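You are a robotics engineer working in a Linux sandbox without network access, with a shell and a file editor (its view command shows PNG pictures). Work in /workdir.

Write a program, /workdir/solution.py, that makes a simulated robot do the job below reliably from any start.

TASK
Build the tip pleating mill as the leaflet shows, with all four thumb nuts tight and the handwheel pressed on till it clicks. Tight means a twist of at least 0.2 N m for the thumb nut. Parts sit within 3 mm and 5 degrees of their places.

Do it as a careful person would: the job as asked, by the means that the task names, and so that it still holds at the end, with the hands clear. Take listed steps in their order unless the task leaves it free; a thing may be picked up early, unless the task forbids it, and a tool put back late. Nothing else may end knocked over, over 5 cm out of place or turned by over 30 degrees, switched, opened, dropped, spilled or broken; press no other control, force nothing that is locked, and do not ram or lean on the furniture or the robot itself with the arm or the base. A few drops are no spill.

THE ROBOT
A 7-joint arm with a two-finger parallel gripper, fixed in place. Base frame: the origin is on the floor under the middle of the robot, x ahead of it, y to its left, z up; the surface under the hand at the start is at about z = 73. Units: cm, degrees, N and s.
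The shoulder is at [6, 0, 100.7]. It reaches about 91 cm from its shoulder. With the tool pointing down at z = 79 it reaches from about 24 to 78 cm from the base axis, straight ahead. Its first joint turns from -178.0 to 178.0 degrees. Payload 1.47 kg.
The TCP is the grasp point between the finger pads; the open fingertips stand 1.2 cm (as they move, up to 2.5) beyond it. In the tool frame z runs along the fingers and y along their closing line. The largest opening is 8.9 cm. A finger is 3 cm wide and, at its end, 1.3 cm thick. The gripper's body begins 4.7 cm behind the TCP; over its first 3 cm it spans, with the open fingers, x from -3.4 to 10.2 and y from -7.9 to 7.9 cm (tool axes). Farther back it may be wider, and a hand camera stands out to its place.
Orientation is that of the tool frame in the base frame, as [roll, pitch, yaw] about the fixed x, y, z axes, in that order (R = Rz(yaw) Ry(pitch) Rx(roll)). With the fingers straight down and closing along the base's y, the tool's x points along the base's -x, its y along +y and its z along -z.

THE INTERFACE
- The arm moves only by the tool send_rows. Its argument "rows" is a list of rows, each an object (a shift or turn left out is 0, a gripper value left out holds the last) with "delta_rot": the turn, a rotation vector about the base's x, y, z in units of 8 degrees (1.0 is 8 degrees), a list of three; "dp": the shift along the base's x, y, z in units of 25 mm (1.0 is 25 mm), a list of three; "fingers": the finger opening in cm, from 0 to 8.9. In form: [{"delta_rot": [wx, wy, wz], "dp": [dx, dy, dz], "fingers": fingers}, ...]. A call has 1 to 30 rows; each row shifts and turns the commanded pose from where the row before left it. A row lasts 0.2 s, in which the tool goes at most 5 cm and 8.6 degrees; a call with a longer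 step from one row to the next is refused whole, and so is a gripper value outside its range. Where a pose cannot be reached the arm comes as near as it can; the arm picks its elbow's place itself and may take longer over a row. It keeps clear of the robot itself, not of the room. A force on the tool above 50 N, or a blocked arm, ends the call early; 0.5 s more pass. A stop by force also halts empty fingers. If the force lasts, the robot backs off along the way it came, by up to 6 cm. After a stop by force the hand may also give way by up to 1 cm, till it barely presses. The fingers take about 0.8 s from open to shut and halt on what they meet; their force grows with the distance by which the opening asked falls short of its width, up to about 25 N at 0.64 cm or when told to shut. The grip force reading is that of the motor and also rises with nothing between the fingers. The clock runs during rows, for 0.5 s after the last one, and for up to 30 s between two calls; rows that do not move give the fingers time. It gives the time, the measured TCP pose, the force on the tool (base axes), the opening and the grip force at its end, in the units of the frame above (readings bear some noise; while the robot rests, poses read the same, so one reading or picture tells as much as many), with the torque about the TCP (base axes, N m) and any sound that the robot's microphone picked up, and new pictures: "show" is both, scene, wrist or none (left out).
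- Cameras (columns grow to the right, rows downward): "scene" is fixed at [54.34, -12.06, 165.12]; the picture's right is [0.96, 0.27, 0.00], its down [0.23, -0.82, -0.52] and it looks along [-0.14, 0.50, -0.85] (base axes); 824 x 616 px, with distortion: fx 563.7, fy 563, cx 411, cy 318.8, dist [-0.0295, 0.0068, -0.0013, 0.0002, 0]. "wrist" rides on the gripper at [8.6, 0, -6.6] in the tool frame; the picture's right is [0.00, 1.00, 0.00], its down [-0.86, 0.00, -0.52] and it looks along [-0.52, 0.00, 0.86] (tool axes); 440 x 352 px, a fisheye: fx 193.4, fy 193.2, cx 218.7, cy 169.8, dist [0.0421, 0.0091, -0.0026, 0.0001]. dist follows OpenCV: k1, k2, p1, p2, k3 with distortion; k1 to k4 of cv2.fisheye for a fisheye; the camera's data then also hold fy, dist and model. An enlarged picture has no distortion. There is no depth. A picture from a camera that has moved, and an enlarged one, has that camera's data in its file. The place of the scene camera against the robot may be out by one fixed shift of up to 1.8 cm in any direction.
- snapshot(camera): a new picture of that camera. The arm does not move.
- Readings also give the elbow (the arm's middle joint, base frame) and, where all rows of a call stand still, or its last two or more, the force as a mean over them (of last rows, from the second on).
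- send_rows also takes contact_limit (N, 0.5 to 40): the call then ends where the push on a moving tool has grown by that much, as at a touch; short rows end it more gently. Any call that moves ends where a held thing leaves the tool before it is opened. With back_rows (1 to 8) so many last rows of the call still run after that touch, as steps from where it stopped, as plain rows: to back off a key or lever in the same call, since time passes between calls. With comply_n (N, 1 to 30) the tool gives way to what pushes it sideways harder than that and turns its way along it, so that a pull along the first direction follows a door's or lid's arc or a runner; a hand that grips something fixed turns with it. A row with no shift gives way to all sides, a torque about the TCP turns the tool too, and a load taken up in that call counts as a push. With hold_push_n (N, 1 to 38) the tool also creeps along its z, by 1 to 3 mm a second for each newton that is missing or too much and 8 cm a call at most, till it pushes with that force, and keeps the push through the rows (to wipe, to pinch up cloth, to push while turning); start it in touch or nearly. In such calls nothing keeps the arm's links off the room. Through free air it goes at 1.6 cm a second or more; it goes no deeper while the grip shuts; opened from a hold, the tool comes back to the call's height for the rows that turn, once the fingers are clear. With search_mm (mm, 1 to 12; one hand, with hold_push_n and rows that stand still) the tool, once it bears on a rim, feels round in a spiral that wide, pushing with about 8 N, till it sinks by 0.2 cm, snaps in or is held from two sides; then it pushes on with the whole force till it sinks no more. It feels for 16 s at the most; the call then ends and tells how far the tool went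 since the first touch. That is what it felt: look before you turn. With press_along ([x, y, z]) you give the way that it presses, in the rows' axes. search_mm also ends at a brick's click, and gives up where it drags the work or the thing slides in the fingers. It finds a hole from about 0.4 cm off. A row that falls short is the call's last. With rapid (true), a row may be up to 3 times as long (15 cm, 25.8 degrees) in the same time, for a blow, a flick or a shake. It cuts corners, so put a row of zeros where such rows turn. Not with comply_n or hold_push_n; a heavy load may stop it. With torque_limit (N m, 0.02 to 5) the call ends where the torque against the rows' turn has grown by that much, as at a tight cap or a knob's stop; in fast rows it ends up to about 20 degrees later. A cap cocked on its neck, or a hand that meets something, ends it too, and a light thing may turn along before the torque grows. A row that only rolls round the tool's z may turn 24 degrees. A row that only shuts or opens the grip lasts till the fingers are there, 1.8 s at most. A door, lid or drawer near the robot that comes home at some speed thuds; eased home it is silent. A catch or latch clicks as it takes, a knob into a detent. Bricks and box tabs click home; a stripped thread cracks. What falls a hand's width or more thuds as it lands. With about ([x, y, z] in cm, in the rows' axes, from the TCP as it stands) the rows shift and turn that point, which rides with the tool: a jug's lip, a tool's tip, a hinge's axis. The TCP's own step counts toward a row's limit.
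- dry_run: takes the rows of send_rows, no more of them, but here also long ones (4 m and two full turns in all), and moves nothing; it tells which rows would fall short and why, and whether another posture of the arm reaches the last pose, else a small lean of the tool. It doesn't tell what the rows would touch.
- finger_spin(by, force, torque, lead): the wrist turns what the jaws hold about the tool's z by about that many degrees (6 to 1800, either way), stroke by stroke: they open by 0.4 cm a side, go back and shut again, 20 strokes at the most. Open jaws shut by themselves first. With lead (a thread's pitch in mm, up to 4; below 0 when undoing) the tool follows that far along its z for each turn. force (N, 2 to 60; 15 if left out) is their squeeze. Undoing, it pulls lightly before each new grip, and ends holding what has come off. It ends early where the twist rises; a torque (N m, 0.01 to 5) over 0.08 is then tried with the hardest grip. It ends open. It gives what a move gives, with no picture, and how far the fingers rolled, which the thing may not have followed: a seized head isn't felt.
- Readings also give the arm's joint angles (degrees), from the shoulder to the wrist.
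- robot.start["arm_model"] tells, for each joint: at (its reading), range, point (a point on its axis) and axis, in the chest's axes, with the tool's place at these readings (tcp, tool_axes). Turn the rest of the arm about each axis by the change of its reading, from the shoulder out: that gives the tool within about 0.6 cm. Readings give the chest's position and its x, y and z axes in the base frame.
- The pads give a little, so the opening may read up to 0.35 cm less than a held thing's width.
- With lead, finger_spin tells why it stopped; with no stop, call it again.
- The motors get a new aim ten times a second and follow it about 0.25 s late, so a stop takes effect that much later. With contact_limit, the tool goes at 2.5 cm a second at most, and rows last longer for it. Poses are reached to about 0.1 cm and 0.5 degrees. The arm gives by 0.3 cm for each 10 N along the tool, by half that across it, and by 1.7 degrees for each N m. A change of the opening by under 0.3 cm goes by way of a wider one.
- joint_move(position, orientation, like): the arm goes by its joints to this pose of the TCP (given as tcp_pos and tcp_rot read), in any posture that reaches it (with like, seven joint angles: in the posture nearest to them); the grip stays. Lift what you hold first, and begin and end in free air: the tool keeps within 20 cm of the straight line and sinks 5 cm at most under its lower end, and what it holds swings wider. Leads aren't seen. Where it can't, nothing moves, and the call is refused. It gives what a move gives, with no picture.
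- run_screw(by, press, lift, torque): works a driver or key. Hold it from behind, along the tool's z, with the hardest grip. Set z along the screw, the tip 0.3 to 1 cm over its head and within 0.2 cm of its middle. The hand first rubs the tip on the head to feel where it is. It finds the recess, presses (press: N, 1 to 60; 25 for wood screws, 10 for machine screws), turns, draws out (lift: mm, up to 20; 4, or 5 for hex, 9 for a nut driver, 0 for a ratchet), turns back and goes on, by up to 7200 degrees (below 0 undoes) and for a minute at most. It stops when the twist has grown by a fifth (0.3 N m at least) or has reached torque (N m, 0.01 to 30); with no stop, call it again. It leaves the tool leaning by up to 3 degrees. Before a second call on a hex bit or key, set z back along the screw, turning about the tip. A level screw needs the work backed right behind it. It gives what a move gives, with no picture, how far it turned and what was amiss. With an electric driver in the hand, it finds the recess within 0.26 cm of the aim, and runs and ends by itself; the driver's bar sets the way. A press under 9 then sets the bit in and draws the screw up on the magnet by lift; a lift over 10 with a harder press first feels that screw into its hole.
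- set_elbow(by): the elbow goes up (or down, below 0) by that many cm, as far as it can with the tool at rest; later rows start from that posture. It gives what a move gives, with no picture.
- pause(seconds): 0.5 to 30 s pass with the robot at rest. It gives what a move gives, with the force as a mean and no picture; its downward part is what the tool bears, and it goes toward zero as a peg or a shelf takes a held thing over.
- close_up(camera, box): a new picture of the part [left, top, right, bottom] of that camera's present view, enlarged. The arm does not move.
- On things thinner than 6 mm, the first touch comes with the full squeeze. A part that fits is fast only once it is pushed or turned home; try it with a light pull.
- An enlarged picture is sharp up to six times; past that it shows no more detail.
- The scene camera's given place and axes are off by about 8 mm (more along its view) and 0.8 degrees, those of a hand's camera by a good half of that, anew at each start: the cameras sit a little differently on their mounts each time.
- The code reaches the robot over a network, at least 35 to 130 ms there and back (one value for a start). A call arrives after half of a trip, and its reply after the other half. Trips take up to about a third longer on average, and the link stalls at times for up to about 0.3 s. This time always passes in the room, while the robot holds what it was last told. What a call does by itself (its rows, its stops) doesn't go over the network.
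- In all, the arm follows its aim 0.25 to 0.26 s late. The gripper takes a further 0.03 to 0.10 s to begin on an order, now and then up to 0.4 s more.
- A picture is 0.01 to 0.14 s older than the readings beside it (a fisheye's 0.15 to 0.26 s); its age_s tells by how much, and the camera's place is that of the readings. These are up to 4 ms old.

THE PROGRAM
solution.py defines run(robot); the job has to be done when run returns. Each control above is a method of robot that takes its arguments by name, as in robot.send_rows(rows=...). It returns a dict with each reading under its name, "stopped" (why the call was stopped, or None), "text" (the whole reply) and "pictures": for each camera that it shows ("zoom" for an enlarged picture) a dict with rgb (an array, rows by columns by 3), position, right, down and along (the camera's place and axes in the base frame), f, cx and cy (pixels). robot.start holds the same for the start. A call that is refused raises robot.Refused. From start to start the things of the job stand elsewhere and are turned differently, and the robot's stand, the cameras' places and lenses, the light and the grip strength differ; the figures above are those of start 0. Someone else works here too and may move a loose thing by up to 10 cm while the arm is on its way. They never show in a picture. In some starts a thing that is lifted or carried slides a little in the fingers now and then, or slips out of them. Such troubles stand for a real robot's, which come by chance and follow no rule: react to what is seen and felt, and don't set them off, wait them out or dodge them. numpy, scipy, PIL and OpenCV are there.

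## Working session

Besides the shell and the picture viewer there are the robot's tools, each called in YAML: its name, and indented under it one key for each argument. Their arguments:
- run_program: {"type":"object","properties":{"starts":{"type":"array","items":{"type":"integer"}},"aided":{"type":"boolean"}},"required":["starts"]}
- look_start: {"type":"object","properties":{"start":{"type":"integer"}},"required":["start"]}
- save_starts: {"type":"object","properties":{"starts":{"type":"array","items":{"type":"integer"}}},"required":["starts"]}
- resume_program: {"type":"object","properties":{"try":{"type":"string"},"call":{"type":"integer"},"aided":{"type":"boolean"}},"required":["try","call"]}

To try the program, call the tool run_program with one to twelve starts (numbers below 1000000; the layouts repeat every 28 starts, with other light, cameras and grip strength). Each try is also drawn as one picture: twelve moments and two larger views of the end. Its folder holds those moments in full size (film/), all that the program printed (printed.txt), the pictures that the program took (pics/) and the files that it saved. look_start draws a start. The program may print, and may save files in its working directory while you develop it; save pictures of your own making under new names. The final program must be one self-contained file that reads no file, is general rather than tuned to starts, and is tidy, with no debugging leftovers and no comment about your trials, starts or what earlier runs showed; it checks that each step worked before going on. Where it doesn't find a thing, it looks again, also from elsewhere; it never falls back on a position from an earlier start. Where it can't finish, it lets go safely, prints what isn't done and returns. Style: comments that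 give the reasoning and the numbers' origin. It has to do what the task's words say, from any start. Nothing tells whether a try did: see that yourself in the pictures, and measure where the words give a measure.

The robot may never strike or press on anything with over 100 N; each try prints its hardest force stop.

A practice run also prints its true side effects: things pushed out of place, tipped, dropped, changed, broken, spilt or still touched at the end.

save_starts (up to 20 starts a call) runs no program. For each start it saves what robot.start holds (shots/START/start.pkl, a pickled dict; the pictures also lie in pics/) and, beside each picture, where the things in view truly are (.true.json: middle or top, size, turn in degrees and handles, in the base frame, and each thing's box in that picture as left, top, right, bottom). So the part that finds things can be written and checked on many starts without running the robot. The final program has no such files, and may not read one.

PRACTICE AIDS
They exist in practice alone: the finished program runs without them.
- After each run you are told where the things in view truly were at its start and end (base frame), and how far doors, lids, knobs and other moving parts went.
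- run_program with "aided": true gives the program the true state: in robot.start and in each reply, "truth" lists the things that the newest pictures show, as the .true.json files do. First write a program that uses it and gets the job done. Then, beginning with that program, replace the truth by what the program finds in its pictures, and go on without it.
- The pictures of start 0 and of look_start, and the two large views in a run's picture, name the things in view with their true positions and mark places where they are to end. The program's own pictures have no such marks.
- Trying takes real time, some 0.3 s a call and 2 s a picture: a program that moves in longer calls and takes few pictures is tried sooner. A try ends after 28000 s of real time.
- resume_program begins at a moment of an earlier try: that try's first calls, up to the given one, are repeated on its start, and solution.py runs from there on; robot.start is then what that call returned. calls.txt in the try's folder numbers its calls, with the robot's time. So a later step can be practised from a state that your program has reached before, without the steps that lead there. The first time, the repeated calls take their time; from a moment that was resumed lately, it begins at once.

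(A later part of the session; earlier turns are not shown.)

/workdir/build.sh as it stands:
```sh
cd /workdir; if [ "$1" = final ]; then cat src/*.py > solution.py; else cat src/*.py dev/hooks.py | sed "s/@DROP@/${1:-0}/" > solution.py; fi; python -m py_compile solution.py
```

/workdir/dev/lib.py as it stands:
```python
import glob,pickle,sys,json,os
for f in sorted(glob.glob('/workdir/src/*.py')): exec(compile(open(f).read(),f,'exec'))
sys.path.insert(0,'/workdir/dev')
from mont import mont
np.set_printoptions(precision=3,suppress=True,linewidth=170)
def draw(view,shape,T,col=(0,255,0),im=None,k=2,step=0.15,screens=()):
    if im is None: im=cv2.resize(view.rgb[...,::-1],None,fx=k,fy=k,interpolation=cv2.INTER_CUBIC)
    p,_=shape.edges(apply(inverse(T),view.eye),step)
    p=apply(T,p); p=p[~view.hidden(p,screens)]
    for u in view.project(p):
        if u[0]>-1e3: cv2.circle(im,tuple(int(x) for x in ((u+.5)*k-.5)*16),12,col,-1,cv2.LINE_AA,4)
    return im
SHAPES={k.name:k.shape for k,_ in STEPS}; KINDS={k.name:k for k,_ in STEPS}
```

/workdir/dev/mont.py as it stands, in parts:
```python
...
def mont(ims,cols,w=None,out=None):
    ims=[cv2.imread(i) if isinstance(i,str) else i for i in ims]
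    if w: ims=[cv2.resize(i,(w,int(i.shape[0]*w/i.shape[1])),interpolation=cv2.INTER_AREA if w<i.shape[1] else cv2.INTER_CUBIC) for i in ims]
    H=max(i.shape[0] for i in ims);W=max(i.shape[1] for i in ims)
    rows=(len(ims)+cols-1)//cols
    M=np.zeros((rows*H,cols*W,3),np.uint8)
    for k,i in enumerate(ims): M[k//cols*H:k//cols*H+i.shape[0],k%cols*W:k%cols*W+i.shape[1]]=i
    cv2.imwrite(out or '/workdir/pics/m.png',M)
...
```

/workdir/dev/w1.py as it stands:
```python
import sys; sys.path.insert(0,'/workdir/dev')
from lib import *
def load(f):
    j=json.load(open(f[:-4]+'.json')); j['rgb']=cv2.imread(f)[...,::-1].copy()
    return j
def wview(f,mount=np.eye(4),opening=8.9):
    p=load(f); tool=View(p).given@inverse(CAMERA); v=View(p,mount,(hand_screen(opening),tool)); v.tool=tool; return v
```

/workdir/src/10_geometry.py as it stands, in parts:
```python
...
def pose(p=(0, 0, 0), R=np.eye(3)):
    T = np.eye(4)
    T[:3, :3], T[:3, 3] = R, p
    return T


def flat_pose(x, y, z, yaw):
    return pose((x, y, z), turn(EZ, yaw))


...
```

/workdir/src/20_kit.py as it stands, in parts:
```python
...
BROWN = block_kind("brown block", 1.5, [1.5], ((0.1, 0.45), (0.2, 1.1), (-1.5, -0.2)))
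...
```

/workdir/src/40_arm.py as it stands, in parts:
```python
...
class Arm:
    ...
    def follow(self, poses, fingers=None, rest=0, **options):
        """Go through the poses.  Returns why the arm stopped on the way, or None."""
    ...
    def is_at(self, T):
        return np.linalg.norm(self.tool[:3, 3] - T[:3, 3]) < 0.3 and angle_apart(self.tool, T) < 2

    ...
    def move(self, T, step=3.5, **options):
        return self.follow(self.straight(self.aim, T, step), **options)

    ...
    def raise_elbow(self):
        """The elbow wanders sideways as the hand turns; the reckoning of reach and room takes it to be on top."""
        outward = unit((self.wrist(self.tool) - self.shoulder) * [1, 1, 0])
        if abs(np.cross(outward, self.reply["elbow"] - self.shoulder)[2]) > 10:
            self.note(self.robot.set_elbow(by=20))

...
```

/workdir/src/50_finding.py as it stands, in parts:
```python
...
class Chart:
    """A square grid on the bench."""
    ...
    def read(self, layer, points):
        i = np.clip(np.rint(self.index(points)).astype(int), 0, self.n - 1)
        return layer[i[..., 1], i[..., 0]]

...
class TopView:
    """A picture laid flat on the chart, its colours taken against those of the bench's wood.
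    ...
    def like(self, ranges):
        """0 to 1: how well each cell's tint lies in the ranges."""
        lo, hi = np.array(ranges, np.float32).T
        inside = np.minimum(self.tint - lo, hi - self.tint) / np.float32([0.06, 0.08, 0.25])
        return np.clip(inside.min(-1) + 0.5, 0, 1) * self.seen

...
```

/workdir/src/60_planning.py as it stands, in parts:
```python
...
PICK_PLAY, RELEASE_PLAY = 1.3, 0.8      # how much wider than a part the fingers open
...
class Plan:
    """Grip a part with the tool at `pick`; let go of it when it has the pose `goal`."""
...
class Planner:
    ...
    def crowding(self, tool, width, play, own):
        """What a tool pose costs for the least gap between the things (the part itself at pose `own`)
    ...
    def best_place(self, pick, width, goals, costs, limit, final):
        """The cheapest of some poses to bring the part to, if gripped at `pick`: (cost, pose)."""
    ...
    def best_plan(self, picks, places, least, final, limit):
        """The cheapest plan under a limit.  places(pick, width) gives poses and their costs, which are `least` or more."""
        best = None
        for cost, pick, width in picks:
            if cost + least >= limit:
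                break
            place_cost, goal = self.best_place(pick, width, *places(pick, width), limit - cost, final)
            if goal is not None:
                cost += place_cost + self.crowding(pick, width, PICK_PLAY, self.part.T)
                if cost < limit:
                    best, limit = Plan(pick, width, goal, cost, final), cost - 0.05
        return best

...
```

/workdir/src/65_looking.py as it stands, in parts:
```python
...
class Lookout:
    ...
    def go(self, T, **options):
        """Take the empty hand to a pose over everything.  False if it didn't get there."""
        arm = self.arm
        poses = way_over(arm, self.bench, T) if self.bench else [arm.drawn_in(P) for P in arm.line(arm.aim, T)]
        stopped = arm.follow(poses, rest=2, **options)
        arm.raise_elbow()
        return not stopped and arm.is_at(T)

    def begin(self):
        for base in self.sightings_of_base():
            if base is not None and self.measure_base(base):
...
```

View /workdir/pics/m.png

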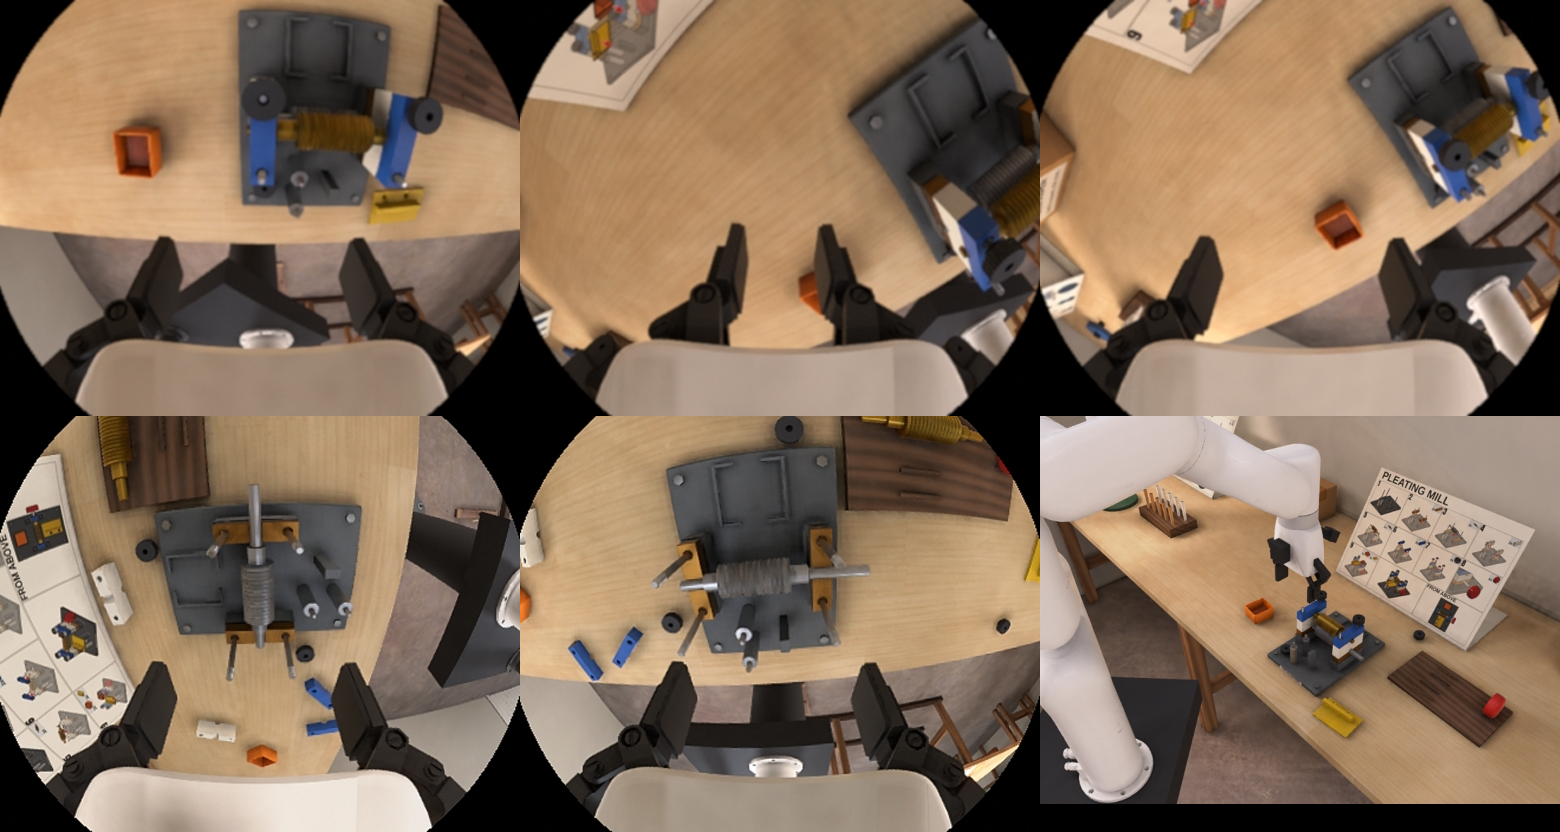

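```bash
cd /workdir && python - <<'E'
import re
p='src/65_looking.py'; s=open(p).read()
s=s.replace("""        stopped = arm.follow(poses, rest=2, **options)
        arm.raise_elbow()
        return not stopped and arm.is_at(T)
""","""        stopped = arm.follow(poses, rest=2, **options)
        arm.raise_elbow()
        if not stopped and not arm.is_at(T):
            stopped = arm.move(T, rest=2)
        return not stopped and arm.is_at(T)
""")
open(p,'w').write(s)
p='src/60_planning.py'; s=open(p).read()
s=s.replace("""            place_cost, goal = self.best_place(pick, width, *places(pick, width), limit - cost, final)
            if goal is not None:
                cost += place_cost + self.crowding(pick, width, PICK_PLAY, self.part.T)
                if cost < limit:
                    best, limit = Plan(pick, width, goal, cost, final), cost - 0.05
""","""            cost += self.crowding(pick, width, PICK_PLAY, self.part.T)
            if cost + least < limit:
                place_cost, goal = self.best_place(pick, width, *places(pick, width), limit - cost, final)
                if goal is not None:
                    best, limit = Plan(pick, width, goal, cost + place_cost, final), cost + place_cost - 0.05
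""")
open(p,'w').write(s)
E
sh build.sh; cat dev/p1.py | cut -c1-200; time python dev/p1.py 1 | tail -16
```

```text
exec(open('/workdir/dev/col.py').read().split("if __name__")[0])
import time
cv2.setNumThreads(1)
bases=pickle.load(open('/workdir/dev/bases.pkl','rb'))
class R: pass
for i in map(int,sys.argv[1:]):
    v,th,s=scene(i); r=R(); r.start=s; arm=Arm(r)
    b=Bench(bases[i],arm.shoulder); b.survey(v,True)
    th=list(th)
    for p in b.parts:
        k=[j for j,t in enumerate(th) if t[0]==p.kind.name][0]; p.T=th.pop(k)[1]
        if p.kind not in (STEEL,BRASS,WHEEL): p.T[2,3]=73
    out=[];t=time.time();tm=0
    for p,(k,at) in zip(b.parts,STEPS):
        goal=b.base@pose(at); o=k.name[:3]
        for n in range(4):
            t0=time.time(); pl=Planner(arm,b,p).plan(goal); tm=max(tm,time.time()-t0)
            if pl is None: o+=' NONE r%.0f'%np.hypot(p.T[0,3]-6,p.T[1,3]); break
            tl=pl.goal@inverse(p.T)@pl.pick
            l1,l2=angle_between(pl.pick[:3,2],-EZ),angle_between(tl[:3,2],-EZ)
            if l1>1 or l2>1 or not pl.final or pl.cost>4: o+=' [%s r%.0f w%.1f l%.0f/%.0f s%.1f c%.0f]'%('D' if pl.final else 'A',np.hypot(p.T[0,3]-6,p.T[1,3]),pl.width,l1,l2,arm.slack(pl.pick),pl.cos
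            if os.environ.get('V'):
                P=Planner(arm,b,p); rm=lambda t:b.chart.read(b.room_behind,apply(t,hand_shape(pl.width,1.3).corners)).min()
                print(k.name,pl.final,'%.1f'%pl.cost,np.round([P.comfort(pl.pick[None],pl.width)[0],P.crowding(pl.pick,pl.width,1.3,p.T),P.comfort(tl[None],pl.width,12)[0],P.crowding(tl,pl.width,.8,pl
            p.T=pl.goal; arm.tool=tl; p.set_aside+=1
            if pl.final: break
        p.T=goal; p.placed=True
        if len(o)>3: out.append(o)
    print(i,'%.0fs/%.0f'%(time.time()-t,tm),' '.join(out),flush=True)
1 10s/2 bro [D r71 w1.8 l0/0 s1.6 c4] blu [D r60 w7.6 l0/0 s12.0 c4] thu [D r57 w2.6 l0/0 s15.8 c4] cat [D r39 w5.5 l0/0 s33.9 c4] fee [D r38 w0.8 l0/0 s34.4 c5]
real	0m15.058s
user	0m14.519s
sys	0m0.631s
```

run_program:
  starts: [1,2,4,6,7,9,10,12,13,14]
  aided: true

```text
start 1: the program ran to its end; ended at 1148 s after 289 calls; force stops 0; side effects: none; picture: runs/017_start1/film.png
truly, at the start (base frame, cm): brown bearing block middle [58.1, 48.0, 73.7], turned -137.0 degrees; brown bearing block middle [50.4, 22.8, 73.7], turned -104.0 degrees; white bearing block middle [61.0, 33.4, 74.5], turned 91.0 degrees; white bearing block middle [44.7, 34.5, 74.5], turned -95.0 degrees; blue bearing block middle [61.8, 23.3, 74.0], turned 158.0 degrees; blue bearing block middle [30.3, 28.7, 74.0], turned -30.0 degrees; steel roller middle [50.8, -11.7, 75.3], turned 4.0 degrees; brass roller middle [56.7, -9.8, 75.3], turned 4.0 degrees; feed guide middle [39.8, -16.9, 74.0], turned 38.0 degrees; catch tray middle [39.7, 19.9, 74.5], turned 67.0 degrees; handwheel middle [56.7, -22.2, 76.3], turned -176.0 degrees; thumb nut middle [35.1, -8.3, 73.7], turned 92.0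 degrees; thumb nut middle [70.1, -29.6, 73.7], turned -73.0 degrees; thumb nut middle [63.9, -29.3, 73.7], turned 31.0 degrees; thumb nut middle [63.4, 2.2, 73.7], turned 162.0 degrees
truly, at the end (base frame, cm): brown bearing block middle [44.1, 1.4, 77.3], turned -90.0 degrees; brown bearing block middle [44.1, 12.5, 77.3], turned -90.0 degrees; white bearing block middle [44.0, 1.3, 79.6], turned 90.0 degrees; white bearing block middle [44.1, 12.5, 79.6], turned -90.0 degrees; blue bearing block middle [44.0, 12.6, 82.1], turned 90.0 degrees; blue bearing block middle [43.9, 1.4, 82.1], turned -90.0 degrees; steel roller middle [44.0, 5.5, 78.1], turned 0.0 degrees; brass roller middle [44.0, 6.9, 81.1], turned 0.0 degrees; feed guide middle [37.8, 6.9, 80.0], turned -90.0 degrees; catch tray middle [51.1, 6.9, 75.7], turned -90.0 degrees; handwheel middle [44.1, -2.6, 78.1], turned 180.0 degrees; thumb nut middle [46.8, 1.4, 83.8], turned 123.0 degrees; thumb nut middle [41.2, 1.4, 83.8], turned -113.0 degrees; thumb nut middle [41.2, 12.6, 83.8], turned -15.0 degrees; thumb nut middle [46.8, 12.6, 83.8], turned 122.0 degrees; roller board middle [53.9, -13.5, 73.6], turned -86.0 degrees
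[23] hold brown block SLID sup 0.72/0.72 d [-0.01 -0.    0.3 ] rot -0.0 true-est [ 0.09 -0.07 -0.05] tilt 0
[43] felt brown block ['h: [0.19, 0.18, -7.73]'] stopped in row 5: it sank and bears agai
[71] hold white block SLID sup 0.77/0.77 d [-0.02  0.01  0.28] rot -0.0 true-est [ 0.02  0.03 -0.04] tilt 0
[150] felt thumb nut [': [-0.08, 0.26, -0.76]'] stopped in row 5: it sank and bears agai
[177] felt thumb nut ['h: [0.06, 0.18, -0.74]'] stopped in row 5: it sank and bears agai
[196] take thumb nut False o 3.95 J7 -50/-47 off [-0.09 -0.16  6.43]
[253] felt handwheel ['h: [0.02, 0.08, -0.04]'] stopped in row 5: it sank and bears agai
steps 15 calls 289 real 1393 cpu 59

start 2: the program ran to its end; ended at 1174 s after 306 calls; force stops 0; side effects: none; picture: runs/017_start2/film.png
truly, at the start (base frame, cm): brown bearing block middle [56.0, 10.2, 73.7], turned 109.0 degrees; brown bearing block middle [69.0, 11.0, 73.7], turned 107.0 degrees; white bearing block middle [72.9, -2.0, 74.5], turned -176.0 degrees; white bearing block middle [63.6, 28.6, 74.5], turned -104.0 degrees; blue bearing block middle [44.1, 18.4, 74.0], turned 40.0 degrees; blue bearing block middle [41.6, 29.6, 74.0], turned 98.0 degrees; steel roller middle [61.7, -21.6, 75.3], turned 1.0 degrees; brass roller middle [67.7, -20.0, 75.3], turned 0.0 degrees; feed guide middle [54.2, -47.3, 74.0], turned 86.0 degrees; catch tray middle [54.8, 40.8, 74.5], turned 130.0 degrees; handwheel middle [67.0, -32.4, 76.3], turned -180.0 degrees; thumb nut middle [47.8, 8.9, 73.7], turned 116.0 degrees; thumb nut middle [81.9, -29.8, 73.7], turned -44.0 degrees; thumb nut middle [66.7, -7.0, 73.7], turned -26.0 degrees; thumb nut middle [42.1, -41.9, 73.7], turned 173.0 degrees
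truly, at the end (base frame, cm): brown bearing block middle [54.0, 2.6, 77.3], turned 89.0 degrees; brown bearing block middle [54.0, -8.6, 77.3], turned 89.0 degrees; white bearing block middle [54.0, 2.6, 79.6], turned -91.0 degrees; white bearing block middle [54.0, -8.6, 79.6], turned -90.0 degrees; blue bearing block middle [54.1, 2.6, 82.1], turned 90.0 degrees; blue bearing block middle [54.0, -8.7, 82.1], turned 90.0 degrees; steel roller middle [54.0, -4.7, 78.1], turned 0.0 degrees; brass roller middle [54.0, -3.0, 81.1], turned 0.0 degrees; feed guide middle [47.8, -3.1, 80.0], turned -91.0 degrees; catch tray middle [61.2, -3.1, 75.7], turned 89.0 degrees; handwheel middle [54.0, -12.8, 78.1], turned 180.0 degrees; thumb nut middle [56.8, 2.6, 83.8], turned 84.0 degrees; thumb nut middle [51.2, 2.6, 83.8], turned -75.0 degrees; thumb nut middle [56.8, -8.6, 83.8], turned -59.0 degrees; thumb nut middle [51.2, -8.6, 83.8], turned 172.0 degrees
[269] felt handwheel ['h: [0.09, 1.11, -0.02]'] stopped in row 5: it sank and bears agai
steps 15 calls 306 real 1396 cpu 63

start 4: the program ran to its end; ended at 1174 s after 304 calls; force stops 0; side effects: none; picture: runs/017_start4/film.png
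truly, at the start (base frame, cm): brown bearing block middle [24.5, 66.6, 73.7], turned -46.0 degrees; brown bearing block middle [59.3, 53.2, 73.7], turned 57.0 degrees; white bearing block middle [35.7, 51.2, 74.5], turned 128.0 degrees; white bearing block middle [40.7, 64.3, 74.5], turned 138.0 degrees; blue bearing block middle [33.7, 57.0, 74.0], turned 148.0 degrees; blue bearing block middle [27.7, 37.9, 74.0], turned -157.0 degrees; steel roller middle [62.2, 29.9, 75.3], turned 42.0 degrees; brass roller middle [65.7, 35.1, 75.3], turned 42.0 degrees; feed guide middle [82.2, 13.5, 74.0], turned -153.0 degrees; catch tray middle [23.2, 47.8, 74.5], turned 118.0 degrees; handwheel middle [73.3, 25.4, 76.3], turned -138.0 degrees; thumb nut middle [57.1, 6.3, 73.7], turned -49.0 degrees; thumb nut middle [37.0, 27.0, 73.7], turned -127.0 degrees; thumb nut middle [44.8, 21.2, 73.7], turned -104.0 degrees; thumb nut middle [52.1, 30.1, 73.7], turned -131.0 degrees
truly, at the end (base frame, cm): brown bearing block middle [47.8, 35.7, 77.3], turned -45.0 degrees; brown bearing block middle [39.9, 43.6, 77.3], turned -45.0 degrees; white bearing block middle [39.9, 43.6, 79.6], turned 135.0 degrees; white bearing block middle [47.8, 35.7, 79.6], turned 135.0 degrees; blue bearing block middle [47.8, 35.7, 82.1], turned 135.0 degrees; blue bearing block middle [39.9, 43.6, 82.1], turned 135.0 degrees; steel roller middle [44.9, 38.6, 78.1], turned 45.0 degrees; brass roller middle [43.9, 39.6, 81.1], turned 45.0 degrees; feed guide middle [39.5, 35.3, 80.0], turned -45.0 degrees; catch tray middle [49.0, 44.7, 75.7], turned 135.0 degrees; handwheel middle [50.6, 32.9, 78.1], turned -135.0 degrees; thumb nut middle [45.8, 33.7, 83.8], turned -64.0 degrees; thumb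 nut middle [37.9, 41.6, 83.8], turned -134.0 degrees; thumb nut middle [49.8, 37.6, 83.8], turned -143.0 degrees; thumb nut middle [41.9, 45.5, 83.8], turned -151.0 degrees
[56] survey wrist missing ['blue block'] 0.8s
[71] survey wrist missing ['blue block'] 0.6s
[85] survey wrist missing ['blue block'] 0.5s
[99] survey wrist missing ['blue block'] 0.6s
[113] survey wrist +blue [-10. -13.] missing - 0.5s
[173] take thumb nut False o 3.89 J7 -16/-16 off [0.14 0.01 6.43]
[175] survey wrist thumb[  4. -14.]>[ -1. -16.] missing - 0.6s
[175] examine thumb nut False
steps 15 calls 304 real 1389 cpu 62

start 6: the program ran to its end; ended at 222 s after 149 calls; force stops 0; side effects: none; picture: runs/017_start6/film.png
truly, at the start (base frame, cm): brown bearing block middle [24.4, 33.3, 73.7], turned -5.0 degrees; brown bearing block middle [34.1, 60.6, 73.7], turned -125.0 degrees; white bearing block middle [31.4, 53.8, 74.5], turned -92.0 degrees; white bearing block middle [12.9, 51.6, 74.5], turned -55.0 degrees; blue bearing block middle [28.6, 65.4, 74.0], turned 127.0 degrees; blue bearing block middle [34.5, 41.3, 74.0], turned -10.0 degrees; steel roller middle [65.4, 19.9, 75.3], turned 43.0 degrees; brass roller middle [68.7, 25.1, 75.3], turned 43.0 degrees; feed guide middle [45.6, 13.9, 74.0], turned -129.0 degrees; catch tray middle [26.9, 44.3, 74.5], turned 38.0 degrees; handwheel middle [76.5, 15.5, 76.3], turned -137.0 degrees; thumb nut middle [65.5, 37.8, 73.7], turned -175.0 degrees; thumb nut middle [49.5, 20.0, 73.7], turned 164.0 degrees; thumb nut middle [30.6, 25.8, 73.7], turned 24.0 degrees; thumb nut middle [54.4, 28.2, 73.7], turned -70.0 degrees
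truly, at the end (base frame, cm): brown bearing block middle [39.9, 36.6, 77.3], turned -45.0 degrees; brown bearing block middle [31.3, 57.0, 73.7], turned 55.0 degrees; white bearing block middle [31.4, 53.2, 74.5], turned -102.0 degrees; white bearing block middle [12.9, 51.6, 74.5], turned -55.0 degrees; blue bearing block middle [28.6, 65.4, 74.0], turned 127.0 degrees; blue bearing block middle [34.5, 41.3, 74.0], turned -10.0 degrees; steel roller middle [65.4, 19.9, 75.3], turned 43.0 degrees; brass roller middle [68.7, 25.1, 75.3], turned 43.0 degrees; feed guide middle [45.6, 13.9, 74.0], turned -129.0 degrees; catch tray middle [26.9, 44.3, 74.5], turned 38.0 degrees; handwheel middle [76.5, 15.5, 76.3], turned -137.0 degrees; thumb nut middle [65.5, 37.8, 73.7], turned -175.0 degrees; thumb nut middle [49.5, 20.0, 73.7], turned 164.0 degrees; thumb nut middle [30.6, 25.8, 73.7], turned 24.0 degrees; thumb nut middle [54.4, 28.2, 73.7], turned -70.0 degrees
Not done: a brown block would not go into its place. Still to fit: brown block, steel roller, white block, white block, brass roller, blue block, blue block, thumb nut, thumb nut, thumb nut, thumb nut, handwheel, catch tray, feed guide
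[129] NO PLAN brown block [-26.09   8.44   1.5 ]
[132] NO PLAN brown block [-26.11   8.44   1.5 ]
[135] NO PLAN brown block [-26.12   8.4    1.5 ]
[138] NO PLAN brown block [-26.09   8.41   1.5 ]
[138] NO PLAN brown block [-26.09   8.41   1.5 ]
[141] NO PLAN brown block [-26.12   8.45   1.5 ]
[144] NO PLAN brown block [-26.11   8.44   1.5 ]
[147] NO PLAN brown block [-26.12   8.43   1.5 ]
steps 1 calls 149 real 343 cpu 68

start 7: the program ran to its end; ended at 270 s after 148 calls; force stops 0; side effects: none; picture: runs/017_start7/film.png
truly, at the start (base frame, cm): brown bearing block middle [32.5, 15.1, 73.7], turned -139.0 degrees; brown bearing block middle [21.8, 32.8, 73.7], turned 47.0 degrees; white bearing block middle [9.6, 39.0, 74.5], turned 156.0 degrees; white bearing block middle [20.1, 48.4, 74.5], turned 44.0 degrees; blue bearing block middle [45.8, 46.9, 74.0], turned -61.0 degrees; blue bearing block middle [6.9, 52.8, 74.0], turned 26.0 degrees; steel roller middle [63.4, 15.6, 75.3], turned 41.0 degrees; brass roller middle [66.9, 20.7, 75.3], turned 41.0 degrees; feed guide middle [63.7, -3.3, 74.0], turned -75.0 degrees; catch tray middle [26.6, 56.0, 74.5], turned -141.0 degrees; handwheel middle [74.3, 10.8, 76.3], turned -139.0 degrees; thumb nut middle [41.2, 10.9, 73.7], turned 140.0 degrees; thumb nut middle [51.9, 5.9, 73.7], turned -23.0 degrees; thumb nut middle [30.4, 39.9, 73.7], turned -26.0 degrees; thumb nut middle [67.9, 31.2, 73.7], turned -149.0 degrees
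truly, at the end (base frame, cm): brown bearing block middle [44.3, 25.1, 77.3], turned 135.0 degrees; brown bearing block middle [36.4, 33.0, 77.3], turned 135.0 degrees; white bearing block middle [44.3, 25.1, 79.6], turned 135.0 degrees; white bearing block middle [36.3, 33.0, 79.6], turned -45.0 degrees; blue bearing block middle [52.1, 42.8, 74.0], turned -60.0 degrees; blue bearing block middle [6.9, 52.8, 74.0], turned 26.0 degrees; steel roller middle [41.4, 27.9, 78.1], turned 45.0 degrees; brass roller middle [40.2, 29.1, 81.1], turned 45.0 degrees; feed guide middle [63.7, -3.3, 74.0], turned -75.0 degrees; catch tray middle [26.6, 56.0, 74.5], turned -141.0 degrees; handwheel middle [74.3, 10.8, 76.3], turned -139.0 degrees; thumb nut middle [41.2, 10.9, 73.7], turned 140.0 degrees; thumb nut middle [51.9, 5.9, 73.7], turned -23.0 degrees; thumb nut middle [30.4, 39.9, 73.7], turned -26.0 degrees; thumb nut middle [67.9, 31.2, 73.7], turned -149.0 degrees
Not done: a blue block would not go into its place. Still to fit: blue block, blue block, thumb nut, thumb nut, thumb nut, thumb nut, handwheel, catch tray, feed guide
[138] survey wrist -blue [-1. 18.] -thumb[18. 21.] missing ['blue block', 'thumb nut'] 0.6s
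[138] examine blue block False
[140] survey wrist +blue [-1. 18.] +thumb[18. 21.] missing - 0.5s
[142] survey wrist -blue [-1. 18.] -thumb[18. 21.] missing ['blue block', 'thumb nut'] 0.4s
[142] examine blue block False
[144] survey wrist +blue [-1. 18.] +thumb[18. 21.] missing - 0.5s
[146] survey wrist -blue [-1. 18.] -thumb[18. 21.] missing ['blue block', 'thumb nut'] 0.4s
[146] examine blue block False
steps 6 calls 148 real 397 cpu 41

start 9: the program ran to its end; ended at 1159 s after 289 calls; force stops 0; side effects: none; picture: runs/017_start9/film.png
truly, at the start (base frame, cm): brown bearing block middle [30.8, 43.6, 73.7], turned -49.0 degrees; brown bearing block middle [24.2, 54.3, 73.7], turned -28.0 degrees; white bearing block middle [20.0, 40.4, 74.5], turned -81.0 degrees; white bearing block middle [42.0, 53.1, 74.5], turned 56.0 degrees; blue bearing block middle [35.7, 59.6, 74.0], turned 141.0 degrees; blue bearing block middle [30.0, 71.3, 74.0], turned 116.0 degrees; steel roller middle [59.9, 22.6, 75.3], turned 34.0 degrees; brass roller middle [64.0, 27.2, 75.3], turned 34.0 degrees; feed guide middle [64.5, 0.3, 74.0], turned -8.0 degrees; catch tray middle [24.4, 31.9, 74.5], turned 123.0 degrees; handwheel middle [70.2, 16.5, 76.3], turned -146.0 degrees; thumb nut middle [56.2, 12.2, 73.7], turned -43.0 degrees; thumb nut middle [34.6, 39.0, 73.7], turned 163.0 degrees; thumb nut middle [44.9, 17.5, 73.7], turned -102.0 degrees; thumb nut middle [80.8, 28.1, 73.7], turned 2.0 degrees
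truly, at the end (base frame, cm): brown bearing block middle [39.9, 36.5, 77.3], turned -45.0 degrees; brown bearing block middle [47.8, 28.6, 77.3], turned -45.0 degrees; white bearing block middle [47.8, 28.6, 79.6], turned -45.0 degrees; white bearing block middle [39.9, 36.5, 79.6], turned -45.0 degrees; blue bearing block middle [39.9, 36.5, 82.1], turned 135.0 degrees; blue bearing block middle [47.8, 28.6, 82.1], turned 135.0 degrees; steel roller middle [44.9, 31.5, 78.1], turned 45.0 degrees; brass roller middle [43.9, 32.5, 81.1], turned 45.0 degrees; feed guide middle [39.4, 28.2, 80.0], turned -45.0 degrees; catch tray middle [48.8, 37.7, 75.7], turned 135.0 degrees; handwheel middle [50.7, 25.7, 78.1], turned -135.0 degrees; thumb nut middle [37.9, 34.5, 83.8], turned -65.0 degrees; thumb nut middle [41.9, 38.5, 83.8], turned 141.0 degrees; thumb nut middle [49.8, 30.5, 83.8], turned -131.0 degrees; thumb nut middle [45.8, 26.6, 83.8], turned -33.0 degrees
[252] hold catch tray SLID sup 0.44/0.51 d [ 0.16 -0.01 -0.33] rot 7.8 true-est [-0.08 -0.12 -0.29] tilt 0
[258] felt catch tray ['h: [0.31, 0.15, -0.02]'] 
[259] push catch tray False short 0.54 F [0.  0.5 0.7]
[267] felt catch tray [': [-0.06, 0.18, -0.06]'] 
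steps 15 calls 289 real 1350 cpu 57

start 10: the program ran to its end; ended at 130 s after 61 calls; force stops 0; side effects: none; picture: runs/017_start10/film.png
truly, at the start (base frame, cm): brown bearing block middle [54.3, 47.6, 73.7], turned -159.0 degrees; brown bearing block middle [27.2, 69.5, 73.7], turned -95.0 degrees; white bearing block middle [21.5, 42.0, 74.5], turned -12.0 degrees; white bearing block middle [30.9, 42.7, 74.5], turned -35.0 degrees; blue bearing block middle [21.9, 55.5, 74.0], turned -89.0 degrees; blue bearing block middle [15.3, 69.1, 74.0], turned 89.0 degrees; steel roller middle [57.1, 22.9, 75.3], turned 53.0 degrees; brass roller middle [59.4, 28.6, 75.3], turned 53.0 degrees; feed guide middle [68.9, 3.4, 74.0], turned 64.0 degrees; catch tray middle [38.1, 53.6, 74.5], turned -168.0 degrees; handwheel middle [68.8, 20.6, 76.3], turned -127.0 degrees; thumb nut middle [52.9, 15.4, 73.7], turned -37.0 degrees; thumb nut middle [55.0, 9.2, 73.7], turned -170.0 degrees; thumb nut middle [47.7, 18.1, 73.7], turned 149.0 degrees; thumb nut middle [63.1, 37.5, 73.7], turned 158.0 degrees; roller board middle [60.5, 24.2, 73.6], turned -37.0 degrees
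truly, at the end (base frame, cm): brown bearing block middle [54.3, 47.6, 73.7], turned -159.0 degrees; brown bearing block middle [27.2, 69.5, 73.7], turned -95.0 degrees; white bearing block middle [21.5, 42.0, 74.5], turned -12.0 degrees; white bearing block middle [30.9, 42.7, 74.5], turned -35.0 degrees; blue bearing block middle [21.9, 55.5, 74.0], turned -89.0 degrees; blue bearing block middle [15.3, 69.1, 74.0], turned 89.0 degrees; steel roller middle [57.1, 22.9, 75.3], turned 53.0 degrees; brass roller middle [59.4, 28.6, 75.3], turned 53.0 degrees; feed guide middle [68.9, 3.4, 74.0], turned 64.0 degrees; catch tray middle [38.1, 53.6, 74.5], turned -168.0 degrees; handwheel middle [68.8, 20.6, 76.3], turned -127.0 degrees; thumb nut middle [52.9, 15.4, 73.7], turned -37.0 degrees; thumb nut middle [55.0, 9.2, 73.7], turned -170.0 degrees; thumb nut middle [47.7, 18.1, 73.7], turned 149.0 degrees; thumb nut middle [63.1, 37.5, 73.7], turned 158.0 degrees
Not done: a brown block would not go into its place. Still to fit: brown block, brown block, steel roller, white block, white block, brass roller, blue block, blue block, thumb nut, thumb nut, thumb nut, thumb nut, handwheel, catch tray, feed guide
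[51] survey wrist -brown[ 2. 18.] -white[-11.  -2.] -catch[-14.  11.] missing ['brown block', 'white block', 'catch tray
[51] examine brown block False
[53] survey wrist +brown[ 2. 18.] +white[-11.  -2.] +catch[-14.  11.] missing - 1.5s
[55] survey wrist -brown[ 2. 18.] -white[-11.  -2.] -catch[-14.  11.] missing ['brown block', 'white block', 'catch tray
[55] examine brown block False
[57] survey wrist +brown[ 2. 18.] +white[-11.  -2.] +catch[-14.  11.] missing - 1.5s
[59] survey wrist -brown[ 2. 18.] -white[-11.  -2.] -catch[-14.  11.] missing ['brown block', 'white block', 'catch tray
[59] examine brown block False
steps 0 calls 61 real 169 cpu 41

start 12: the program ran to its end; ended at 1652 s after 433 calls; force stops 0; side effects: none; picture: runs/017_start12/film.png
truly, at the start (base frame, cm): brown bearing block middle [40.7, 51.8, 73.7], turned 62.0 degrees; brown bearing block middle [48.2, 40.5, 73.7], turned 125.0 degrees; white bearing block middle [26.3, 33.6, 74.5], turned 129.0 degrees; white bearing block middle [22.1, 37.4, 74.5], turned 103.0 degrees; blue bearing block middle [32.9, 40.8, 74.0], turned -80.0 degrees; blue bearing block middle [29.3, 28.0, 74.0], turned -44.0 degrees; steel roller middle [66.8, 10.9, 75.3], turned 45.0 degrees; brass roller middle [69.9, 16.2, 75.3], turned 45.0 degrees; feed guide middle [73.4, -9.5, 74.0], turned 169.0 degrees; catch tray middle [24.2, 51.5, 74.5], turned -3.0 degrees; handwheel middle [78.1, 6.9, 76.3], turned -135.0 degrees; thumb nut middle [62.9, 25.7, 73.7], turned -167.0 degrees; thumb nut middle [55.2, 9.5, 73.7], turned 29.0 degrees; thumb nut middle [56.2, 2.0, 73.7], turned -153.0 degrees; thumb nut middle [49.5, 7.4, 73.7], turned -160.0 degrees
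truly, at the end (base frame, cm): brown bearing block middle [51.4, 18.0, 77.3], turned 135.0 degrees; brown bearing block middle [43.5, 25.9, 77.3], turned 135.0 degrees; white bearing block middle [43.4, 25.9, 79.6], turned 135.0 degrees; white bearing block middle [51.4, 18.0, 79.6], turned 135.0 degrees; blue bearing block middle [51.3, 17.9, 82.1], turned -45.0 degrees; blue bearing block middle [43.4, 25.9, 82.1], turned -45.0 degrees; steel roller middle [48.4, 20.9, 78.1], turned 45.0 degrees; brass roller middle [47.5, 21.9, 81.1], turned 45.0 degrees; feed guide middle [43.0, 17.6, 80.0], turned -45.0 degrees; catch tray middle [52.5, 27.0, 75.7], turned -45.0 degrees; handwheel middle [54.1, 15.2, 78.1], turned -135.0 degrees; thumb nut middle [45.4, 27.9, 83.8], turned 157.0 degrees; thumb nut middle [53.3, 20.0, 83.8], turned -17.0 degrees; thumb nut middle [49.4, 16.0, 83.8], turned -128.0 degrees; thumb nut middle [41.4, 23.9, 83.8], turned 171.0 degrees
[383] push catch tray False short 0.65 F [-0.6 -0.6  0.9]
[391] felt catch tray ['h: [0.23, 0.39, -0.01]'] 
[392] push catch tray False short 0.64 F [ 0.1 -0.9  0.8]
[394] hold catch tray SLID sup 0.40/0.53 d [-0.14 -0.02  0.68] rot -1.4 true-est [-0.03 -0.05 -0.06] tilt 3
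[395] SLIP catch tray [-28.19   5.22   8.47] o 0.0
[398] survey wrist +catch[-15.   6.] missing - 2.2s
[407] hold catch tray SLID sup 0.45/0.49 d [-0.24 -0.01  0.03] rot 2.4 true-est [0.18 0.22 0.09] tilt 0
[413] felt catch tray [' [-0.27, -0.25, -0.62]'] stopped in row 5: it sank and bears agai
steps 15 calls 433 real 1824 cpu 80

start 13: the program ran to its end; ended at 1300 s after 372 calls; force stops 0; side effects: none; picture: runs/017_start13/film.png
truly, at the start (base frame, cm): brown bearing block middle [27.6, 41.9, 73.7], turned 176.0 degrees; brown bearing block middle [18.4, 53.1, 73.7], turned -2.0 degrees; white bearing block middle [37.2, 75.5, 74.5], turned 142.0 degrees; white bearing block middle [33.1, 54.2, 74.5], turned -169.0 degrees; blue bearing block middle [43.9, 64.4, 74.0], turned -75.0 degrees; blue bearing block middle [51.3, 59.6, 74.0], turned -133.0 degrees; steel roller middle [61.3, 27.4, 75.3], turned 47.0 degrees; brass roller middle [64.3, 32.8, 75.3], turned 47.0 degrees; feed guide middle [63.7, 10.2, 74.0], turned -170.0 degrees; catch tray middle [25.3, 62.3, 74.5], turned 1.0 degrees; handwheel middle [72.8, 23.7, 76.3], turned -133.0 degrees; thumb nut middle [59.7, 19.4, 73.7], turned 158.0 degrees; thumb nut middle [75.0, 10.4, 73.7], turned -116.0 degrees; thumb nut middle [58.2, 60.7, 73.7], turned -56.0 degrees; thumb nut middle [50.0, 23.9, 73.7], turned 4.0 degrees
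truly, at the end (base frame, cm): brown bearing block middle [43.4, 47.1, 77.3], turned 135.0 degrees; brown bearing block middle [51.3, 39.2, 77.3], turned -45.0 degrees; white bearing block middle [51.4, 39.2, 79.6], turned 135.0 degrees; white bearing block middle [43.4, 47.1, 79.6], turned 135.0 degrees; blue bearing block middle [51.4, 39.2, 82.1], turned -45.0 degrees; blue bearing block middle [43.4, 47.2, 82.1], turned -45.0 degrees; steel roller middle [48.5, 42.0, 78.1], turned 45.0 degrees; brass roller middle [47.3, 43.2, 81.1], turned 45.0 degrees; feed guide middle [63.7, 10.2, 74.0], turned -170.0 degrees; catch tray middle [52.8, 47.7, 76.1], turned -64.0 degrees; handwheel middle [54.2, 36.3, 78.1], turned -135.0 degrees; thumb nut middle [41.4, 45.1, 83.8], turned 97.0 degrees; thumb nut middle [49.3, 37.2, 83.8], turned -98.0 degrees; thumb nut middle [45.4, 49.1, 83.8], turned -99.0 degrees; thumb nut middle [53.3, 41.2, 83.8], turned 27.0 degrees
Not done: a catch tray would not go into its place. Still to fit: catch tray, feed guide
[352] NO PLAN catch tray [0.43 7.13 4.9 ]
[355] NO PLAN catch tray [0.42 7.12 4.9 ]
[358] NO PLAN catch tray [0.43 7.13 4.87]
[361] NO PLAN catch tray [0.42 7.11 4.86]
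[361] NO PLAN catch tray [0.42 7.11 4.86]
[364] NO PLAN catch tray [0.44 7.1  4.84]
[367] NO PLAN catch tray [0.43 7.09 4.84]
[370] NO PLAN catch tray [0.43 7.12 4.86]
steps 13 calls 372 real 1581 cpu 194

start 14: the program ran to its end; ended at 1527 s after 406 calls; force stops 0; side effects: none; picture: runs/017_start14/film.png
truly, at the start (base frame, cm): brown bearing block middle [27.1, 49.3, 73.7], turned 60.0 degrees; brown bearing block middle [49.8, 48.4, 73.7], turned 68.0 degrees; white bearing block middle [39.6, 54.4, 74.5], turned -172.0 degrees; white bearing block middle [59.3, 45.1, 74.5], turned -56.0 degrees; blue bearing block middle [32.6, 33.4, 74.0], turned 86.0 degrees; blue bearing block middle [35.1, 45.9, 74.0], turned -26.0 degrees; steel roller middle [66.8, 17.9, 75.3], turned 45.0 degrees; brass roller middle [69.9, 23.3, 75.3], turned 45.0 degrees; feed guide middle [52.1, 13.7, 74.0], turned 68.0 degrees; catch tray middle [35.3, 20.9, 74.5], turned 137.0 degrees; handwheel middle [78.1, 14.0, 76.3], turned -135.0 degrees; thumb nut middle [79.3, 24.4, 73.7], turned 93.0 degrees; thumb nut middle [40.2, 14.9, 73.7], turned 14.0 degrees; thumb nut middle [59.8, -0.1, 73.7], turned -7.0 degrees; thumb nut middle [76.2, 2.8, 73.7], turned 129.0 degrees
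truly, at the end (base frame, cm): brown bearing block middle [51.4, 25.0, 77.3], turned 135.0 degrees; brown bearing block middle [43.4, 32.9, 77.3], turned 135.0 degrees; white bearing block middle [51.4, 25.0, 79.6], turned 135.0 degrees; white bearing block middle [43.4, 32.9, 79.6], turned -45.0 degrees; blue bearing block middle [43.4, 32.9, 82.1], turned -45.0 degrees; blue bearing block middle [51.4, 25.0, 82.1], turned -45.0 degrees; steel roller middle [48.4, 27.9, 78.1], turned 45.0 degrees; brass roller middle [47.3, 29.0, 81.1], turned 45.0 degrees; feed guide middle [43.0, 24.6, 80.0], turned -45.0 degrees; catch tray middle [52.6, 34.0, 75.7], turned 135.0 degrees; handwheel middle [54.1, 22.2, 78.1], turned -135.0 degrees; thumb nut middle [53.3, 27.0, 83.8], turned 88.0 degrees; thumb nut middle [45.4, 34.9, 83.8], turned 17.0 degrees; thumb nut middle [41.4, 31.0, 83.8], turned -57.0 degrees; thumb nut middle [49.4, 23.1, 83.8], turned 116.0 degrees
[338] felt catch tray ['h: [0.13, 0.38, -0.03]'] 
[339] push catch tray False short 0.65 F [ 0.  -0.1  0.6]
[353] grip catch tray SLID sup 0.46/0.50 d [ 0.26  0.03 -0.24] rot 2.9 true-est [-0.19 -0.19 -0.24] tilt 0
[362] felt catch tray ['ch: [0.1, -0.04, -0.4]'] stopped in row 5: it sank and bears agai
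[365] push catch tray False short 0.32 F [-3.5 -1.4 14.5]
[373] felt catch tray ['h: [0.01, 0.03, -0.44]'] stopped in row 5: it sank and bears agai
[376] push catch tray False short 0.30 F [-2.6 -2.2 13.7]
[384] felt catch tray ['h: [-0.06, 0.1, -0.45]'] stopped in row 5: it sank and bears agai
steps 15 calls 406 real 1795 cpu 76
```

```bash
cd /workdir && cut -c1-190 runs/017_start6/log.txt | sed -n '/\[3[0-9] /,$p' | head -32; echo; cut -c1-190 runs/017_start10/log.txt | head -14
```

```text
[31 80s] hold brown block  sup 0.67/0.67 d [-0.02  0.    0.01] rot -0.0 true-est [ 0.05  0.06 -0.02] tilt 0
[34 88s]     send_rows ['stopped in row 1: the force on the tool changed by as much as was asked; the commanded pose now lies on the ro'] F [0.7, -0.6, 0.7] o 1.79
[34 89s] push brown block True short -0.01 F [ 0.7 -0.6  0.7]
[37 92s] confirm brown block True 1 sup 0.67 [-0.01  0.02 -0.12] true-est [ 0.05  0.13 -0.05] tilt 0
[37 92s] plan brown block [-26.6  13.    0. ] direct w1.8 lean 0 spin -99 slack 5.7 cost 3.9 (0.3s)
[40 97s] examine brown block True sup 0.65 rest 0 tilt 0 moved [-0.1 -0.   0. ] true-est [ 0.02  0.08 -0.05] tilt 0
[40 97s] plan brown block [-26.7  12.9   0. ] direct w1.8 lean 0 spin -100 slack 5.8 cost 3.5 (0.2s)
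[43 103s] grip brown block  sup 0.65/0.64 d [-0.05  0.01  0.1 ] rot 0.0 true-est [ 0.02 -0.03  0.05] tilt 0
[44 105s] take brown block True o 1.79 J7 107/100 off [0.05 0.03 2.01]
[45 105s]     send_rows ['stopped in row 7: the held thing left the tool; the commanded pose is now the measured one'] F [1.5, -0.7, 0.1] o 0.0
[45 107s] !! SLIP brown block [-18.02   9.74   9.86] o 0.0
[48 111s] !! survey wrist +brown[-26.   9.] missing - 1.5s
[48 111s] !! NO PLAN brown block [-26.05   8.58   1.5 ]
[51 115s] examine brown block True sup 0.61 rest 2 tilt 0 moved [-0.16 -0.04  0.  ] true-est [ 0.02  0.04 -0.05] tilt 180
[51 115s] !! NO PLAN brown block [-26.14   8.45   1.5 ]
[54 118s] examine brown block True sup 0.60 rest 2 tilt 0 moved [ 0.   -0.03  0.  ] true-est [ 0.02  0.07 -0.05] tilt 180
[54 118s] !! NO PLAN brown block [-26.12   8.43   1.5 ]
[57 121s] examine brown block True sup 0.60 rest 2 tilt 0 moved [-0.01  0.02  0.  ] true-est [ 0.03  0.05 -0.05] tilt 180
[57 121s] plan brown block [-26.1   8.4   1.5] aside[-47.  -6.   2.] w7.6 lean 0 spin -11 slack 9.3 cost 27.1 (0.6s)
[57 121s] plan brown block [-26.1   8.4   1.5] aside[-47.  -6.   2.] w7.6 lean 0 spin -11 slack 9.3 cost 27.1 (0.4s)
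[60 127s] examine brown block True sup 0.60 rest 2 tilt 0 moved [ 0.05 -0.01  0.  ] true-est [-0.02  0.06 -0.05] tilt 180
[60 127s] !! NO PLAN brown block [-26.09   8.46   1.5 ]
[63 130s] examine brown block True sup 0.63 rest 2 tilt 0 moved [-0.05 -0.    0.  ] true-est [ 0.03  0.07 -0.05] tilt 180
[63 130s] !! NO PLAN brown block [-26.12   8.43   1.5 ]
[66 133s] examine brown block True sup 0.63 rest 2 tilt 0 moved [ 0.01 -0.01  0.  ] true-est [ 0.01  0.08 -0.05] tilt 180
[66 133s] !! NO PLAN brown block [-26.11   8.43   1.5 ]
[66 133s] !! NO PLAN brown block [-26.11   8.43   1.5 ]
[69 136s] examine brown block True sup 0.63 rest 2 tilt 0 moved [-0.01 -0.02  0.  ] true-est [ 0.02  0.1  -0.05] tilt 180
[69 136s] !! NO PLAN brown block [-26.1    8.41   1.5 ]
[72 138s] examine brown block True sup 0.63 rest 2 tilt 0 moved [0.01 0.03 0.  ] true-est [ 0.02  0.07 -0.05] tilt 180
[72 138s] !! NO PLAN brown block [-26.12   8.43   1.5 ]
[75 141s] examine brown block True sup 0.63 rest 2 tilt 0 moved [ 0.   -0.01  0.  ] true-est [ 0.02  0.08 -0.05] tilt 180

[8 15s]     set_elbow ['out of reach, approached as far as the arm can: row 1'] F [0.1, -0.6, 0.2] o 8.86
[8 16s] elbow [-2.71, 18.21, 122.48] > [4.72, 13.84, 127.11] [-67.6, -20.0, 128.1, 96.7, -8.5, 77.4, 127.1] 1.3000000000000007
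[13 21s] calib base [40.38 36.02 72.85] -44.48 mount [-0.36 -0.05  0.39] [ 0.24 -0.31 -0.86] sup 0.54
[13 21s] calib base [40.05 35.72 72.4 ] 135.06 mount [-0.24  0.32  1.03] [ 0.99 -0.57 -0.49] sup 0.31
[13 21s] survey scene 15 missing - 3.7s
[13 21s] !! survey wrist -brown[ 2. 18.] -white[-11.  -2.] -white[-17.  -9.] -blue [-27.   1.] thumb[18. -7.]>[-7. 36.] -thumb[15. 17.] -catch[-14.  11.] missing ['brown block', 'white block
[13 21s] !! survey wrist +brown[ 2. 18.] +white[-11.  -2.] +white[-17.  -9.] +blue [-27.   1.] +thumb[18. -7.] +catch[-14.  11.] missing - 1.4s
[13 21s] plan brown block [ 1.7 18.   0. ] direct w1.8 lean 0 spin 67 slack 4.6 cost 3.9 (0.8s)
[15 36s] !! survey wrist -brown[ 2. 18.] -white[-11.  -2.] -catch[-14.  11.] missing ['brown block', 'white block', 'catch tray'] 0.8s
[15 36s] !! examine brown block False
[17 40s] !! survey wrist +brown[ 2. 18.] +white[-11.  -2.] thumb[-7. 36.]>[15. 17.] +catch[-14.  11.] missing - 1.3s
[17 40s] plan brown block [ 1.8 18.   0. ] direct w1.8 lean 0 spin 67 slack 4.7 cost 3.6 (0.2s)
[19 44s] !! survey wrist -brown[ 2. 18.] -white[-11.  -2.] -catch[-14.  11.] missing ['brown block', 'white block', 'catch tray'] 0.8s
[19 44s] !! examine brown block False
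```

```bash
cd /workdir && ls runs/017_start10/pics | grep png | head -22 | tr '\n' ' '; ls runs/017_start7/pics | grep png | tail -6 | tr '\n' ' '; grep calib runs/017_start7/log.txt runs/017_start10/log.txt | cut -c1-200
```

```text
000_scene.png 000_wrist.png 002_wrist.png 003_zoom.png 006_wrist.png 007_zoom.png 011_wrist.png 012_zoom.png 015_wrist.png 016_zoom.png 019_wrist.png 021_wrist.png 024_wrist.png 026_wrist.png 029_wrist.png 031_wrist.png 034_wrist.png 036_wrist.png 039_wrist.png 041_wrist.png 044_wrist.png 046_wrist.png 164_wrist.png 166_wrist.png 168_wrist.png 170_wrist.png 172_wrist.png 175_wrist.png runs/017_start7/log.txt:[12 22s] calib base [40.29 29.05 72.87] -44.56 mount [-0.02  0.32  0.73] [-0.55  0.01 -0.03] sup 0.55
runs/017_start7/log.txt:[12 22s] calib base [39.95 28.72 72.5 ] 134.81 mount [0.24 0.73 1.26] [ 0.22 -0.52  0.43] sup 0.28
runs/017_start10/log.txt:[13 21s] calib base [40.38 36.02 72.85] -44.48 mount [-0.36 -0.05  0.39] [ 0.24 -0.31 -0.86] sup 0.54
runs/017_start10/log.txt:[13 21s] calib base [40.05 35.72 72.4 ] 135.06 mount [-0.24  0.32  1.03] [ 0.99 -0.57 -0.49] sup 0.31
```

```bash
cd /workdir && cat > dev/t1.py <<'E'
import sys; sys.path.insert(0,'/workdir/dev')
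from w1 import *
def setup(run):
    import re
    L=[l for l in open(f'runs/{run}/log.txt') if 'calib' in l]
    l=max(L,key=lambda l:float(l.split()[-1])); n=[float(x) for x in re.findall(r'-?\d+\.\d*',l)]
    base=flat_pose(n[0],n[1],73,n[3]); mount=pose(n[4:7],Rotation.from_rotvec(n[7:10],degrees=True).as_matrix())
    return base,mount
if __name__=='__main__':
  ims=[]
  for run,f,o in (('017_start10','019',3.1),('017_start10','002',8.9),('017_start7','166',3.1)):
    base,mount=setup(run); v=wview(f'runs/{run}/pics/{f}_wrist.png',mount,o)
    top=TopView(v,Chart(base[:3,3],64,.25))
    ims+=[v.rgb[...,::-1],(np.dstack([top.wood*255,top.like(BROWN.tint)*255,top.seen*80])[::-1]).astype('u1')]
  mont(ims,3,500) if 0 else mont(ims[::2]+ims[1::2],3,480)
E
python dev/t1.py
```

```text
(no output)
```

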